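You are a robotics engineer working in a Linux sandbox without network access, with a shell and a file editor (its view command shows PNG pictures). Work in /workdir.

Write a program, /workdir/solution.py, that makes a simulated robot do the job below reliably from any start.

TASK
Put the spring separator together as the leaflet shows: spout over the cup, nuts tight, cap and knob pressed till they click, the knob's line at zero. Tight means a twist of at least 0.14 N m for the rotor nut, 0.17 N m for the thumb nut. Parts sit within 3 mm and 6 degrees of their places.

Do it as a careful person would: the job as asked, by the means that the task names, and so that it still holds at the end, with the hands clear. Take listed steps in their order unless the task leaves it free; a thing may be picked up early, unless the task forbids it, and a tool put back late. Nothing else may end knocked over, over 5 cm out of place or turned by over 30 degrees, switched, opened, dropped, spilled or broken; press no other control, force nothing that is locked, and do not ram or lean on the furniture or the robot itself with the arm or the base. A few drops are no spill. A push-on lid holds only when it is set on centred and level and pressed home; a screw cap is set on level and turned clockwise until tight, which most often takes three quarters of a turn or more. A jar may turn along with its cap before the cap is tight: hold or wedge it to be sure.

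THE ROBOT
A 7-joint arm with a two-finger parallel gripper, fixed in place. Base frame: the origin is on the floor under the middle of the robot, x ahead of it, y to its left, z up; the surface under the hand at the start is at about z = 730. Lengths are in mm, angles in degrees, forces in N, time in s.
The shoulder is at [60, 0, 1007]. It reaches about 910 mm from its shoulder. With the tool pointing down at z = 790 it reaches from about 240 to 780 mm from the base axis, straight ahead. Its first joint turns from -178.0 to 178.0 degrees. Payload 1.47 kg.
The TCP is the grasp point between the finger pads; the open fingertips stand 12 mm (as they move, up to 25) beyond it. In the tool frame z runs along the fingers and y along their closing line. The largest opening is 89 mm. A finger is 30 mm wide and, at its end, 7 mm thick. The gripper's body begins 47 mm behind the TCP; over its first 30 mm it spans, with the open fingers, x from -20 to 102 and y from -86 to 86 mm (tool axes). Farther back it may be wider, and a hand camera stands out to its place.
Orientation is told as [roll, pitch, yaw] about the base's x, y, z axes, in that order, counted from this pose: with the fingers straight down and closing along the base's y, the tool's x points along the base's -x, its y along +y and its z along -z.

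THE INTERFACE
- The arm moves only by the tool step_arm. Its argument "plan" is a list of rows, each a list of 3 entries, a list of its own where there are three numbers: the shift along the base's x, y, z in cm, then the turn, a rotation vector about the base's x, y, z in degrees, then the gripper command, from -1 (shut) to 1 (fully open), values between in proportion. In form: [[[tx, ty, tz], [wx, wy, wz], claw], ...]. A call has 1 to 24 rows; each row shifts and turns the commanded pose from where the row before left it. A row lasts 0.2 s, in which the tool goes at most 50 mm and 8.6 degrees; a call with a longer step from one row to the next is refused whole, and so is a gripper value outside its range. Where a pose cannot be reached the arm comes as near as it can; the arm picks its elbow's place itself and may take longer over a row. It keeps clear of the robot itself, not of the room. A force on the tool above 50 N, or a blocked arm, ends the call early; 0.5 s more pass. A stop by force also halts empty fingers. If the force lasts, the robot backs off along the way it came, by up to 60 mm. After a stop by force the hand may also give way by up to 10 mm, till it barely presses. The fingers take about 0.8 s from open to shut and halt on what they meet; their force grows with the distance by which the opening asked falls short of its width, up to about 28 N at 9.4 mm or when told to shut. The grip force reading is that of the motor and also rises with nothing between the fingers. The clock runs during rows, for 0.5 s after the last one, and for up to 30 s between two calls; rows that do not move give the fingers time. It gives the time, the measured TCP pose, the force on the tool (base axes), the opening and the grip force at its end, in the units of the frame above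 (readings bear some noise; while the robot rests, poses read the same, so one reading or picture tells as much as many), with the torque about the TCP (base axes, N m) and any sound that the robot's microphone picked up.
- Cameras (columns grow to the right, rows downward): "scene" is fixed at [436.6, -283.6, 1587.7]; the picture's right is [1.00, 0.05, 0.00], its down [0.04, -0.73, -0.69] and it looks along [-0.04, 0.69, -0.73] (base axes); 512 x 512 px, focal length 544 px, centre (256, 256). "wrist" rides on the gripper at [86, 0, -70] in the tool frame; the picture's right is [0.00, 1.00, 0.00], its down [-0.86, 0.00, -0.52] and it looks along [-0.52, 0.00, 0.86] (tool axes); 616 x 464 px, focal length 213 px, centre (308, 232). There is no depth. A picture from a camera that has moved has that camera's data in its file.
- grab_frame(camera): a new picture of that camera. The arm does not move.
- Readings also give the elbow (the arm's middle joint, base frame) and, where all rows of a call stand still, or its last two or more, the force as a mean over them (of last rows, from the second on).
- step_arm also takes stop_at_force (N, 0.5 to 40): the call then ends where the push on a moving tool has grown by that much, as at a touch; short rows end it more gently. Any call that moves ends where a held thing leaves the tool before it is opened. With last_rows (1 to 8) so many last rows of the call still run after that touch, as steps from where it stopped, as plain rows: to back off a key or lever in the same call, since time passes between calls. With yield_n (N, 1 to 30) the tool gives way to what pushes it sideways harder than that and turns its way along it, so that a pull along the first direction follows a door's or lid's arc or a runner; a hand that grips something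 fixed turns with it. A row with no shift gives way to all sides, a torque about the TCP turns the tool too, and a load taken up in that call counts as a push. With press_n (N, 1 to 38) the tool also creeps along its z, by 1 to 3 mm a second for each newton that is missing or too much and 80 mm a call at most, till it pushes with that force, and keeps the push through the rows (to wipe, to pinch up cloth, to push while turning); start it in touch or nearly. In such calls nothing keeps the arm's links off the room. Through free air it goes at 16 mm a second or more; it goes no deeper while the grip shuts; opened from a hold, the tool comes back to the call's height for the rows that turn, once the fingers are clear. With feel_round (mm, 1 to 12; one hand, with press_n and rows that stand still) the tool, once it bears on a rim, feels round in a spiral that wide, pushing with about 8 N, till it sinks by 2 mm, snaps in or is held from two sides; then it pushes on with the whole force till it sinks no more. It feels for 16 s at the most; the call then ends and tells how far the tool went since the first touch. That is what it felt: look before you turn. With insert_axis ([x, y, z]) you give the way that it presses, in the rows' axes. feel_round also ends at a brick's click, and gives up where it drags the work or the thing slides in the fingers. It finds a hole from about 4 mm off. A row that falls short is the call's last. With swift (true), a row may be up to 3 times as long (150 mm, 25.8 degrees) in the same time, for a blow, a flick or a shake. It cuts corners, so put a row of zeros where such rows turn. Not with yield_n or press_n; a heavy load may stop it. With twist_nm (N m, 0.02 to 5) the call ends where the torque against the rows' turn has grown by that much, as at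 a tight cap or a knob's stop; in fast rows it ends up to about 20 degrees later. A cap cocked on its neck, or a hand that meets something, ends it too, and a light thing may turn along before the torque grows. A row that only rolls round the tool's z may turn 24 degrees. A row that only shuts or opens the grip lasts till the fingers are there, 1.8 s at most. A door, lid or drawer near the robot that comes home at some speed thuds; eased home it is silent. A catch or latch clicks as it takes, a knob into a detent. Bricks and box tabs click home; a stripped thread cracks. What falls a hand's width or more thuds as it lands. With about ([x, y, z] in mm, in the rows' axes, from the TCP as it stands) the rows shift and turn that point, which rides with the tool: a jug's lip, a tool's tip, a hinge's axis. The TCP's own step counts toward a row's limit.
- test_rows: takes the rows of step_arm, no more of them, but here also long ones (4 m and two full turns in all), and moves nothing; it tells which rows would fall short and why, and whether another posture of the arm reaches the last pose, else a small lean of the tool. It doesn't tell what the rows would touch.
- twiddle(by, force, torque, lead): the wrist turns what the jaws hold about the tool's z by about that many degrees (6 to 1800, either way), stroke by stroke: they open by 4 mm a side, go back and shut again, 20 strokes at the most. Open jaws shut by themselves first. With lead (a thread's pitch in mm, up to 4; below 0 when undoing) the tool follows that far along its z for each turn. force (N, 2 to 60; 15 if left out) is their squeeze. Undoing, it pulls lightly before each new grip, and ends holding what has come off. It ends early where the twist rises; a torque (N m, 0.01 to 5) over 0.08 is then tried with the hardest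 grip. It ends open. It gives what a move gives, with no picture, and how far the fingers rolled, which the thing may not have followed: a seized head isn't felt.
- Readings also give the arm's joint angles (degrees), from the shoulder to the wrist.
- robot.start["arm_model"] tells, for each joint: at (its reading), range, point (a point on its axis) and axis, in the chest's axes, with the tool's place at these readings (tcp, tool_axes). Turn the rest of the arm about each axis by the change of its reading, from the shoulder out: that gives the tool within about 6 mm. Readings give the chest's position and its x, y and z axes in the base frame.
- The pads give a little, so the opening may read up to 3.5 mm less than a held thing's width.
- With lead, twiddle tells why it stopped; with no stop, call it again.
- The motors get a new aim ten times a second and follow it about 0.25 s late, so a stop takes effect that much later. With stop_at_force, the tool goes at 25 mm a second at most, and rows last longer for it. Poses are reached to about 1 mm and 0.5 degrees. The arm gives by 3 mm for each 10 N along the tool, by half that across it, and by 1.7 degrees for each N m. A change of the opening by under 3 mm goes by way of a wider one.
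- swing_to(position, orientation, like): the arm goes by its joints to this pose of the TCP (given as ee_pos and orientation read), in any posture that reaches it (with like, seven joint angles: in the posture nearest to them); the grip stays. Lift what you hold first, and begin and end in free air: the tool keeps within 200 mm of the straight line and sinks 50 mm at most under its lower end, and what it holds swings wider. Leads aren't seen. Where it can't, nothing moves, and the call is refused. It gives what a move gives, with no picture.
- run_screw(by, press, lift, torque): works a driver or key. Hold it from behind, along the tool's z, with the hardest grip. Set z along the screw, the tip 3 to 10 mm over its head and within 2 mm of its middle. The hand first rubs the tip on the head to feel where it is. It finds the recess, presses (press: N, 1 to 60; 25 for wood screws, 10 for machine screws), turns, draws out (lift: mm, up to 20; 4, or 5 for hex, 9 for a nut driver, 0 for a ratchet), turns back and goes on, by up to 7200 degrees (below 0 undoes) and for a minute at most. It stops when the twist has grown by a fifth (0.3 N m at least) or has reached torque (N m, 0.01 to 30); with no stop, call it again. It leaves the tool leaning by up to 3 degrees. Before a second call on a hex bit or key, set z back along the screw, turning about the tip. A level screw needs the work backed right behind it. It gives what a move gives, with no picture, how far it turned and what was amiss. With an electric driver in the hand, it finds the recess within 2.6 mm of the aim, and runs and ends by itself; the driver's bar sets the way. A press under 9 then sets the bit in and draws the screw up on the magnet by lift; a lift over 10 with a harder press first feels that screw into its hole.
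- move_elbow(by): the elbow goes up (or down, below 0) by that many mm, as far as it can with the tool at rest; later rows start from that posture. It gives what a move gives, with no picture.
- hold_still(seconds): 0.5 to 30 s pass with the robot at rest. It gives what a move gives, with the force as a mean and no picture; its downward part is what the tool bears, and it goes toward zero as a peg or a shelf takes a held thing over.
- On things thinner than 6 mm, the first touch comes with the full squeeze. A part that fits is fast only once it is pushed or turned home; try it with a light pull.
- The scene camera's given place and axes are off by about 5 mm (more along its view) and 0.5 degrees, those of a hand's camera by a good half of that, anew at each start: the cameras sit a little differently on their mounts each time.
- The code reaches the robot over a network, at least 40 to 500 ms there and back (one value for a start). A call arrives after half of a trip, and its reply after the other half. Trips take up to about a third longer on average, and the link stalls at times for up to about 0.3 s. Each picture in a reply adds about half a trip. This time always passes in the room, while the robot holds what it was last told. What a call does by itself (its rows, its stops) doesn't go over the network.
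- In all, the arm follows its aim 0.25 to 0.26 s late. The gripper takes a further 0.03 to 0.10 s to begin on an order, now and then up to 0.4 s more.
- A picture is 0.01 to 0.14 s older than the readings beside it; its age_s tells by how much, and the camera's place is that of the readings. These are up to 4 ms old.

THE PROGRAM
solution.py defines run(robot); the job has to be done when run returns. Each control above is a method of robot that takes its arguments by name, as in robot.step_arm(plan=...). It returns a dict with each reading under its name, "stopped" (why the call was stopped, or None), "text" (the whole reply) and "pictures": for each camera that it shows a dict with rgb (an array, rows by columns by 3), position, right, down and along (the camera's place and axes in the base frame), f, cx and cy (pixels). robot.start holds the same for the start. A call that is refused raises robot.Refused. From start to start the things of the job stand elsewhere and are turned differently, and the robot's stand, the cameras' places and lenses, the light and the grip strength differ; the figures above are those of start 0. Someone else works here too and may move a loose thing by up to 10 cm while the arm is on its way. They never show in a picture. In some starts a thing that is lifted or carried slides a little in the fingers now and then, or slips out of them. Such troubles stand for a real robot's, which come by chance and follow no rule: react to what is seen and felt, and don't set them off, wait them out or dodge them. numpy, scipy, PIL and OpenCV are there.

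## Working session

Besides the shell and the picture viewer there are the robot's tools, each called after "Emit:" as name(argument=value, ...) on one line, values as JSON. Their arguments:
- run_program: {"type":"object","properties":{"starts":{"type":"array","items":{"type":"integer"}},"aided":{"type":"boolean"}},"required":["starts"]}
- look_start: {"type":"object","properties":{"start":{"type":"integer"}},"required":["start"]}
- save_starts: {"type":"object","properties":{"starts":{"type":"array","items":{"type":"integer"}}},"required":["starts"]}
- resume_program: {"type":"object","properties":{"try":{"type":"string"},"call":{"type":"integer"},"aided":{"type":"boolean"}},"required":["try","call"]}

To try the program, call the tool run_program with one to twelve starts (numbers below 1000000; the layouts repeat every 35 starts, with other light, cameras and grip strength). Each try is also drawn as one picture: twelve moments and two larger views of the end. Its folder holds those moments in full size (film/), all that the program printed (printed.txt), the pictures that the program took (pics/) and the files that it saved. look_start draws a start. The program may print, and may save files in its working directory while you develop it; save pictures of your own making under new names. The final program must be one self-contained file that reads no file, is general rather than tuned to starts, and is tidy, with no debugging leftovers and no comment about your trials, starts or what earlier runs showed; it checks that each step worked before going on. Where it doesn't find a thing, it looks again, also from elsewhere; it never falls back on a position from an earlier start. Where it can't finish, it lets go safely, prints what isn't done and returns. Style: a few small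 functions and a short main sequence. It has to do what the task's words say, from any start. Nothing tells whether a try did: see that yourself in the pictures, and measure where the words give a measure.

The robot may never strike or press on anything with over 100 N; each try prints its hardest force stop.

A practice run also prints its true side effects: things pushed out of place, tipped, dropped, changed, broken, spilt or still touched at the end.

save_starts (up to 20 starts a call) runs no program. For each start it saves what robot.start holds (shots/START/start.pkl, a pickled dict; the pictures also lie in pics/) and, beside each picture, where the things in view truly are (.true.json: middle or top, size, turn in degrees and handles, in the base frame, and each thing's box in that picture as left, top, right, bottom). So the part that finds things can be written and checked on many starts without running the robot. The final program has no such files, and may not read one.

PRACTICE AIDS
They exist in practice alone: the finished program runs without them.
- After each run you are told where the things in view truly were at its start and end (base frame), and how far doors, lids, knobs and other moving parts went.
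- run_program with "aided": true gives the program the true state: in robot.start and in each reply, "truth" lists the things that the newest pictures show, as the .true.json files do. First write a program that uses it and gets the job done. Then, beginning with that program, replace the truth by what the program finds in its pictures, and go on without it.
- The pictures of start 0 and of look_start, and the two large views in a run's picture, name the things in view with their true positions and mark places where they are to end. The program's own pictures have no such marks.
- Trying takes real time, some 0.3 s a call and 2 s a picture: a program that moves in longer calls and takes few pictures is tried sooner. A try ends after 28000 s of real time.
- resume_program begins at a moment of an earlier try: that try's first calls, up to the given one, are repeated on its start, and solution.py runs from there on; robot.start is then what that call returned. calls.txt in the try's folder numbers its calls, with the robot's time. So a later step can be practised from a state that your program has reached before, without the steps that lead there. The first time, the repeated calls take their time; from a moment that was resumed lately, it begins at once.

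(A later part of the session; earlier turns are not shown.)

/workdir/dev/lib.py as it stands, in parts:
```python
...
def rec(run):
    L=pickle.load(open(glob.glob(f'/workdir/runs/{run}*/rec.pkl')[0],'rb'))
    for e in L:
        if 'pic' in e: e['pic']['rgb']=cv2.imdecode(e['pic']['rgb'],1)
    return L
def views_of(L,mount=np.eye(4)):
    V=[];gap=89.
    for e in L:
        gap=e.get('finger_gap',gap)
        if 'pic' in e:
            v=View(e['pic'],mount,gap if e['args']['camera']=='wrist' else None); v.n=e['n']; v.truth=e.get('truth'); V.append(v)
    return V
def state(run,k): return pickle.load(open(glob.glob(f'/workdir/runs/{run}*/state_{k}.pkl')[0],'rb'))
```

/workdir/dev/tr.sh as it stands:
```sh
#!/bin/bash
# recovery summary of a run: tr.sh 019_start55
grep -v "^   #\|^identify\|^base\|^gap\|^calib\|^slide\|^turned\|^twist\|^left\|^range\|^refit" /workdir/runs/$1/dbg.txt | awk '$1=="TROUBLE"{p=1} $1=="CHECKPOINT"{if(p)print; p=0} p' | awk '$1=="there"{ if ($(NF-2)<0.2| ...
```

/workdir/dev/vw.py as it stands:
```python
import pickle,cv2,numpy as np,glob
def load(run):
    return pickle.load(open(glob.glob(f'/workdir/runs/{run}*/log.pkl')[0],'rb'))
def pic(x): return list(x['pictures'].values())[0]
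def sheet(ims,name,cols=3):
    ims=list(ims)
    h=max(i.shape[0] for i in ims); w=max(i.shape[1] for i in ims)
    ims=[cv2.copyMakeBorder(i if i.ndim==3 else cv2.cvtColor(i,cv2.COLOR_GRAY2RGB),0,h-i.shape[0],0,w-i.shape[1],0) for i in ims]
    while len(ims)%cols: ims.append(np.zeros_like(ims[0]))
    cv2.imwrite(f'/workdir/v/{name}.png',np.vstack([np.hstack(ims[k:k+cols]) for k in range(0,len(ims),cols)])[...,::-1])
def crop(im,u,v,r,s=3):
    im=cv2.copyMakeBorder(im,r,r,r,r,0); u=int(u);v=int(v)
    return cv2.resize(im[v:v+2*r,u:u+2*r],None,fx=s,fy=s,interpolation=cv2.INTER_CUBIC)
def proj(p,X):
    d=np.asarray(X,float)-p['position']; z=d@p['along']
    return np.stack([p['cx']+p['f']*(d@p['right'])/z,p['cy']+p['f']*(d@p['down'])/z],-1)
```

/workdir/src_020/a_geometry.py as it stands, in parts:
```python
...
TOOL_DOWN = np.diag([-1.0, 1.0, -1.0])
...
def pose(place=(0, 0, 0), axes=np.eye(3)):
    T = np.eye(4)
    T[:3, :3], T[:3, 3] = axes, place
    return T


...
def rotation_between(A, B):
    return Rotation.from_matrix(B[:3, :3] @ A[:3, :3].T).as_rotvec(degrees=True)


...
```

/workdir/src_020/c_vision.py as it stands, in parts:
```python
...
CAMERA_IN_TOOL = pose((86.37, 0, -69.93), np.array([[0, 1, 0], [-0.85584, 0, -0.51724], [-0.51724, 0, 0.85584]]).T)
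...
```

```bash
cd /workdir; cat > dev/v2.py <<'E'
from lib import *
for d in ['020_start39','020_start37','020_start38','019_start50','019_start49']:
    L=pickle.load(open(f'/workdir/runs/{d}/rec.pkl','rb')); O=[];last=None
    for e in L:
        if 'pic' in e and last is not None:
            p=e['pic']; G=pose(p['position'],np.c_[p['right'],p['down'],p['along']])
            O.append((inv(last)@G@inv(CAMERA_IN_TOOL))[:3,3]); f=p['f']
        elif 'ee_pos' in e:
            last=pose(e['ee_pos'],Rotation.from_euler('xyz',e['orientation'],degrees=True).as_matrix()@TOOL_DOWN)
    print(d,np.median(O,0).round(2),np.std(O,0).round(2),f)
L=pickle.load(open(f'/workdir/runs/020_start39/rec.pkl','rb'))
for e in L:
    if 172<=e['n']<=182:
        if 'pic' in e:
            p=e['pic']; G=pose(p['position'],np.c_[p['right'],p['down'],p['along']]); print(e['n'],'pic',(G@inv(CAMERA_IN_TOOL))[:3,3].round(1),p.get('age_s'))
        else: print(e['n'],e['ee_pos'])
E
dev/py v2.py; for f in runs/019*/dbg.txt runs/020*/dbg.txt; do awk '/PLAN cup/{p=1} p&&/^lowered/{l=$2;n++} p&&/SEATED|TROUBLE/{printf "%s(%d) ", l,n; exit}' $f; done; grep -n "see cup" runs/020_start39/dbg.txt | head -3; grep "RECOGNISED cup" runs/020_start39/dbg.txt | head
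```

```text
020_start39 [-1.1  -0.25  1.86] [0.19 0.21 0.16] 212.7
020_start37 [-1.08 -0.02  1.  ] [0.2  0.26 0.21] 212.7
020_start38 [-0.39 -0.22  0.02] [0.28 0.3  0.18] 212.7
019_start50 [-0.23 -0.42 -0.09] [0.32 0.26 0.17] 212.7
019_start49 [-0.41 -0.19 -0.03] [0.27 0.31 0.17] 212.7
172 [415.8, 337.0, 775.2]
173 [415.9, 337.1, 775.6]
174 pic [414.9 336.4 773.7] 0.043
175 [415.3, 337.1, 787.8]
176 [415.3, 337.1, 787.8]
177 [295.2, 485.4, 840.3]
178 pic [294.2 484.7 838.4] 0.04
179 [294.8, 486.3, 803.6]
180 pic [293.9 485.4 802.1] 0.019
181 [295.0, 485.8, 797.8]
182 [295.5, 487.0, 793.2]
1.0(2) -0.48(2) -0.02(1) -0.29(1) 0.96(1) 0.13(2) -0.48(1) -0.23(1) -0.12(2) 0.4(1) -0.07(1) -0.13(1) -0.22(1) -0.34(1) 0.86(4) 0.09(1) 5.13(28) 0.21(1) -0.36(1) -0.18(1) -0.59(3) 0.15(1) -0.2(1) -0.26(2) 245:see cup [-0.14, 0.18] 0.0 0.5 0.47 152
249:see cup [-0.22, 0.18] 0.0 0.54 0.47 154
398:see cup [-0.74, -1.43] 0.0 0.52 0.47 152
```

```bash
cd /workdir; cat > dev/v2.py <<'E'
from lib import *
for d in sorted(glob.glob('/workdir/runs/019*')+glob.glob('/workdir/runs/020*')):
    L=pickle.load(open(f'{d}/rec.pkl','rb')); O=[];last=None
    for e in L:
        if 'pic' in e and last is not None:
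            p=e['pic']; G=pose(p['position'],Rotation.from_matrix(np.c_[p['right'],p['down'],p['along']]).as_matrix())
            D=inv(last)@G@inv(CAMERA_IN_TOOL); O.append(np.r_[D[:3,3],rotation_between(np.eye(4),D),(inv(last)@G)[:3,3]-CAMERA_IN_TOOL[:3,3]])
        elif 'ee_pos' in e:
            last=pose(e['ee_pos'],Rotation.from_euler('xyz',e['orientation'],degrees=True).as_matrix()@TOOL_DOWN)
    O=np.array(O); print(d[-7:],np.median(O,0).round(2).tolist(),np.median(O[:10],0)[:3].round(2).tolist(),np.std(O,0)[3:6].round(2).tolist())
O=[]
for i in range(35):
    s=pickle.load(open(f'/workdir/shots/{i}/start.pkl','rb')); p=s['pictures']['wrist']
    last=pose(s['ee_pos'],Rotation.from_euler('xyz',s['orientation'],degrees=True).as_matrix()@TOOL_DOWN)
    G=pose(p['position'],Rotation.from_matrix(np.c_[p['right'],p['down'],p['along']]).as_matrix()); O.append((inv(last)@G)[:3,3]-CAMERA_IN_TOOL[:3,3])
print(np.round(O,1).tolist())
E
dev/py v2.py | sed 's/, /,/g'
```

```text
start45 [-0.38,0.44,-0.09,-0.02,-0.03,-0.05,-0.33,0.35,-0.03] [-0.27,0.42,0.01] [0.04,0.04,0.03]
start47 [0.18,-0.04,-0.0,-0.0,0.02,0.0,0.15,-0.02,-0.02] [0.18,-0.15,0.05] [0.03,0.03,0.03]
start48 [-0.35,-0.44,0.02,0.1,0.04,-0.04,-0.4,-0.34,-0.02] [-0.38,-0.36,-0.09] [0.06,0.08,0.03]
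start49 [-0.41,-0.19,-0.03,0.01,-0.02,-0.0,-0.39,-0.16,-0.01] [-0.3,-0.15,0.02] [0.03,0.03,0.03]
start50 [-0.24,-0.42,-0.1,0.03,-0.09,-0.0,-0.13,-0.38,0.02] [-0.21,-0.21,-0.09] [0.07,0.05,0.03]
start51 [-0.18,-0.38,-0.11,-0.03,-0.03,0.06,-0.15,-0.31,-0.05] [-0.29,-0.45,-0.06] [0.04,0.04,0.03]
start52 [0.31,-0.08,0.04,0.01,0.04,0.05,0.27,0.03,-0.02] [0.2,-0.15,0.03] [0.04,0.03,0.03]
start53 [-0.36,-0.36,-0.04,0.03,-0.01,0.14,-0.35,-0.13,-0.02] [-0.36,-0.16,-0.07] [0.04,0.04,0.03]
start54 [-0.2,0.22,0.01,0.06,0.0,0.02,-0.19,0.33,0.0] [-0.11,0.12,0.1] [0.04,0.05,0.03]
start55 [-0.31,0.08,0.11,0.01,0.09,-0.04,-0.42,0.04,-0.02] [-0.27,0.04,-0.0] [0.07,0.06,0.03]
start56 [-0.35,0.06,0.08,0.01,0.05,-0.02,-0.41,0.07,0.03] [-0.38,0.02,0.11] [0.05,0.04,0.03]
start57 [-0.39,-0.26,-0.05,0.01,-0.01,-0.09,-0.35,-0.38,-0.02] [-0.41,-0.24,-0.17] [0.03,0.04,0.03]
start35 [-0.55,-0.15,0.01,0.1,-0.02,-0.03,-0.51,-0.08,0.03] [-0.53,-0.2,-0.14] [0.06,0.07,0.03]
start36 [-0.4,-0.31,-0.11,0.01,-0.07,-0.06,-0.34,-0.38,-0.02] [-0.4,-0.33,-0.06] [0.06,0.05,0.03]
start37 [-1.08,-0.02,1.0,-0.03,0.02,0.04,-1.11,0.01,0.98] [-0.98,0.04,1.05] [0.03,0.03,0.03]
start38 [-0.39,-0.23,0.02,-0.07,0.05,-0.02,-0.47,-0.35,-0.03] [-0.44,-0.38,-0.04] [0.06,0.06,0.03]
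start39 [-1.1,-0.25,1.85,-0.03,0.07,0.02,-1.18,-0.25,1.77] [-1.11,-0.07,1.87] [0.04,0.04,0.04]
start40 [0.09,-0.23,-0.0,-0.05,-0.0,0.05,0.12,-0.23,-0.0] [-0.01,-0.19,0.04] [0.04,0.04,0.03]
start41 [-0.16,0.15,-0.06,0.08,-0.01,0.11,-0.12,0.43,-0.02] [-0.0,0.06,-0.04] [0.05,0.07,0.03]
start42 [-0.23,0.68,0.0,-0.1,0.02,-0.13,-0.27,0.35,-0.02] [-0.31,0.63,-0.02] [0.06,0.08,0.03]
start43 [-0.17,0.22,0.06,0.04,0.04,0.07,-0.23,0.37,-0.02] [-0.11,0.14,-0.09] [0.04,0.05,0.03]
start44 [-0.38,-0.2,-0.01,0.05,0.01,-0.06,-0.37,-0.2,-0.02] [-0.29,-0.2,-0.08] [0.04,0.04,0.03]
start46 [0.24,0.13,0.08,0.04,0.04,0.09,0.21,0.28,0.01] [0.19,0.14,0.14] [0.04,0.04,0.03]
start64 [0.26,0.13,0.03,0.04,0.01,-0.03,0.25,0.16,0.03] [0.26,-0.1,0.12] [0.04,0.05,0.03]
[[-0.2,0.4,0.2],[-0.2,-0.5,-0.1],[-0.1,0.2,-0.1],[-0.2,0.3,-0.2],[0.4,0.4,-0.1],[-0.7,0.0,-0.2],[0.6,0.1,0.1],[0.2,0.6,0.1],[0.2,-0.2,0.3],[0.2,0.2,0.0],[-0.3,0.3,-0.1],[-0.6,0.0,0.2],[0.2,-0.4,0.0],[-0.2,0.1,0.1],[0.0,0.5,-0.1],[-0.1,0.2,-0.1],[-0.4,0.5,0.0],[0.3,-0.6,0.0],[0.4,-0.3,-0.1],[0.0,0.4,-0.1],[0.3,-0.3,-0.2],[-0.5,0.5,-0.1],[-0.2,0.5,0.0],[-0.2,-0.6,0.0],[-0.6,0.4,-0.2],[0.2,-0.2,-0.1],[0.6,0.2,0.0],[0.1,0.3,0.1],[-0.1,0.3,-0.2],[-0.1,-0.1,0.2],[0.2,0.3,0.1],[0.0,0.3,-0.1],[-0.6,-0.5,0.0],[-0.2,0.5,0.0],[-0.4,-0.3,-0.1]]
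```

```bash
cd /workdir; cat > dev/v1.py <<'E'
from lib import *
L=rec('020_start38'); s=state('020_start38',11); V={v.n:v for v in views_of(L,s['mount'])}
sheet([cv2.resize(V[n].image.astype(np.uint8),(512,386)) for n in (318,321,326,340,357,V and min(k for k in V if k>400))],'a',3)
for e in L:
    if 322<=e['n']<=325: print(e['n'],e['ee_pos'],e['orientation'],[np.round(np.cumsum([r[0][2] for r in e['args']['plan']])*10).astype(int).tolist()] if 'plan' in e['args'] else '')
E
dev/py v1.py; dev/tr.sh 020_start38 | cut -c1-900
```

```text
322 [284.3, 538.0, 829.6] [-0.2, -0.2, -106.4] [[4, 8, 12, 12, 12]]
323 [284.3, 538.0, 829.6] [-0.2, -0.2, -106.4] 
324 [463.8, 451.7, 1004.8] [-1.9, 0.2, -171.5] [[6, 22, 38, 54, 72, 90, 108, 126, 144, 162, 162, 162, 162, 162, 162, 162, 162, 162, 162, 162, 162, 161, 161, 161]]
325 [525.5, 398.9, 1004.7] [-1.6, 0.8, 166.1] [[0, 0, 0, 0, 0, 0, 0, 0]]

TROUBLE it touched something on its way down | EX drum 367 508.74,346.42,780.0, | mark [np.float64(0.4501188787689898)] | REC drum [498.23,337.62,804.39] 9.35 22.11 0.2 0.63 | PLAN drum 0.0 -52.3 120.0 76.02 33.04 | see drum [-3.85,1.28] -3.75 0.22 0.2 321 | see drum [-0.89,0.92] 0.2 0.12 0.2 230 | 
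TROUBLE the fingers missed it | EX drum 410 508.74,346.42,780.0, | mark [np.float64(0.4356063872728555)] | REC drum [497.09,337.72,802.41] 11.21 18.63 0.21 0.66 | PLAN drum 0.0 -52.3 -0.0 -46.63 -83.15 | see drum [2.07,3.91] 0.97 0.15 0.21 288 | see drum [-0.23,0.08] -0.04 0.11 0.21 227 | L 7.89 [0.32,-0.47] | L 5.79 [-0.21,-0.54] | L -2.21 [-0.65,-0.94] | SEATED drum [-1.14,-0.51,61.8] -0.0 1.45 0.09 0.21 242 | SEATED drum [-0.5,0.18,63.35] -4.63 0.48 0.09 0.21 735 | 
TROUBLE it does not sit right | EX drum 476 508.74,346.42,780.0, | mark [np.float64(0.4087714279885404)] | REC drum [498.65,339.73,812.52] 7.42 31.84 0.19 0.7 | PLAN drum 0.0 52.3 -60.0 -101.36 -146.96 | see drum [-5.82,-3.63] 3.58 0.13 0.19 339 | see drum [-0.99,-2.96] -1.61 0.1 0.19 298 | 
TROUBLE the fingers missed it | EX drum 520 508.74,346.42,780.0, | mark [np.float64(0.4379333332472015)] | REC drum [496.29,337.92,802.48] 11.75 18.28 0.21 0.66 | PLAN drum 0.0 -52.3 -0.0 -46.53 -83.15 | see drum [2.28,3.66] 1.63 0.15 0.21 285 | see drum [1.04,1.04] -1.19 0.1 0.21 228 | L -5.36 [1.01,-0.61] | SEATED drum [0.81,-0.13,61.32] -3.21 0.58 0.07 0.21 243 | SEATED drum [0.18,-4.57,-1.77] -2.28 1.74 0.1 0.21 815 | 
TROUBLE it does not sit right | EX drum 579 508.74,346.42,780.0, | mark [np.float64(0.4078722719568759)] | REC drum [499.37,338.91,810.31] 9.16 28.18 0.19 0.68 | PLAN drum 0.0 -52.3 -0.0 -46.45 -83.15 | see drum [1.38,4.61] 3.82 0.16 0.19 299 | see drum [-2.34,-2.62] 1.85 0.1 0.19 225 | 
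TROUBLE the fingers missed it | real 1077.86 cpu 50.66 | 
```

View /workdir/v/a.png

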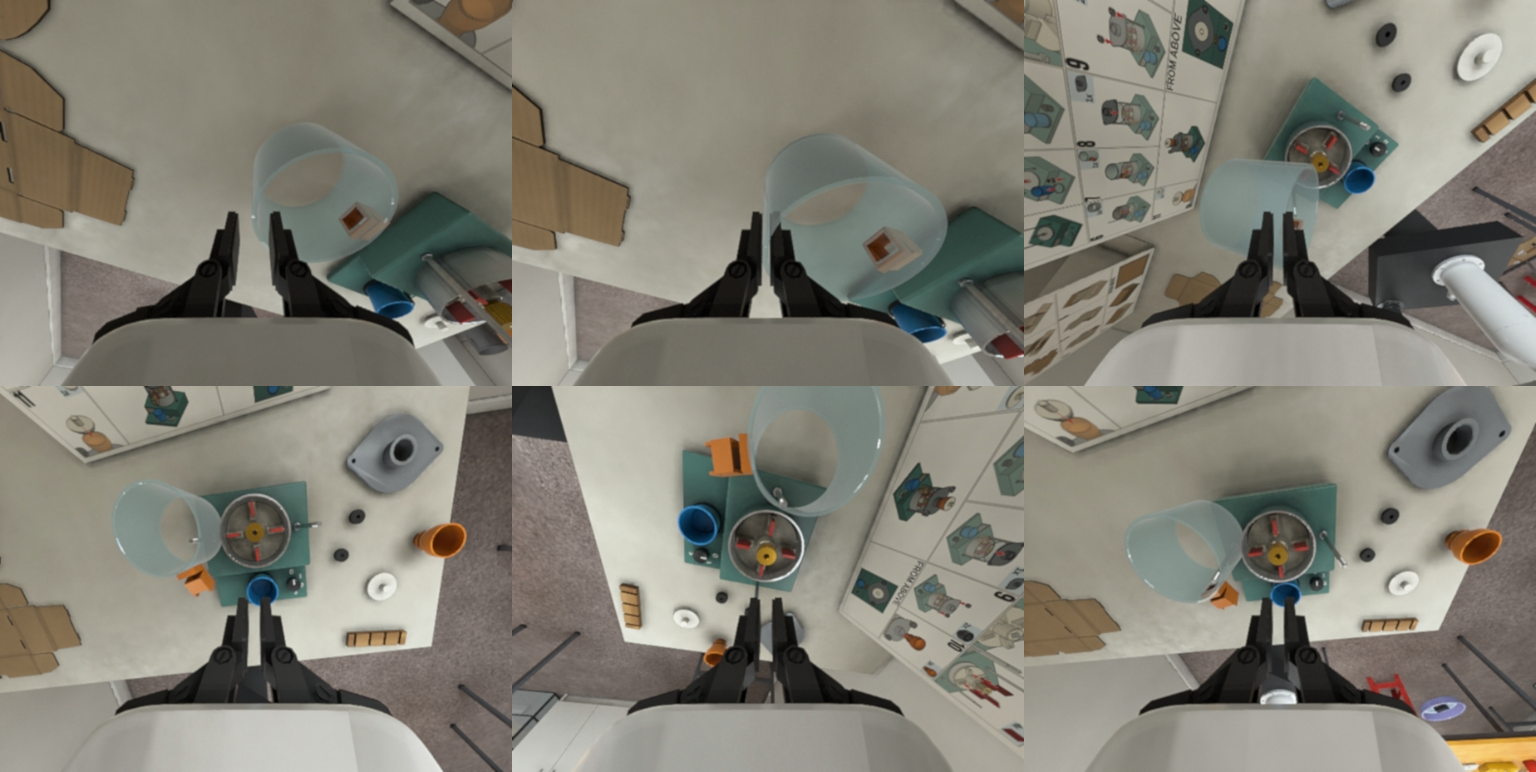

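```bash
cd /workdir; wc -l src/*.py; ls dev; ls
```

```text
  208 src/a_geometry.py
  132 src/b_kit.py
  154 src/c_vision.py
  231 src/d_finding.py
  160 src/e_arm.py
  126 src/f_plan.py
  213 src/g_bench.py
  262 src/h_handling.py
  167 src/i_job.py
 1653 total
base0.pkl
bases.pkl
build.sh
chk.py
common.py
core0.py
data.py
det.py
det2.py
det3.py
drop.py
drops.py
e4.py
e5.py
e6.py
e7.py
e8.py
ed.py
err.py
err2.py
explore1.py
explore2.py
explore3.py
full.py
hold_test.py
jj.py
jj2.py
kn.py
lib.py
lib0.py
m1.py
m2.py
m3.py
m4.py
m5.py
meas.py
p1.py
pad.py
plan_test.py
py
r1.py
rec.py
s.sh
seat_test.py
site_test.py
st.py
t1.py
t2.py
t3.py
t4.py
tr.sh
tune.py
up.py
v1.py
v2.py
vis0.py
vw.py
dev
pics
runs
shots
solution.py
src
src_012
src_014
src_017
src_018
src_019
src_020
src_old
start0
v
```

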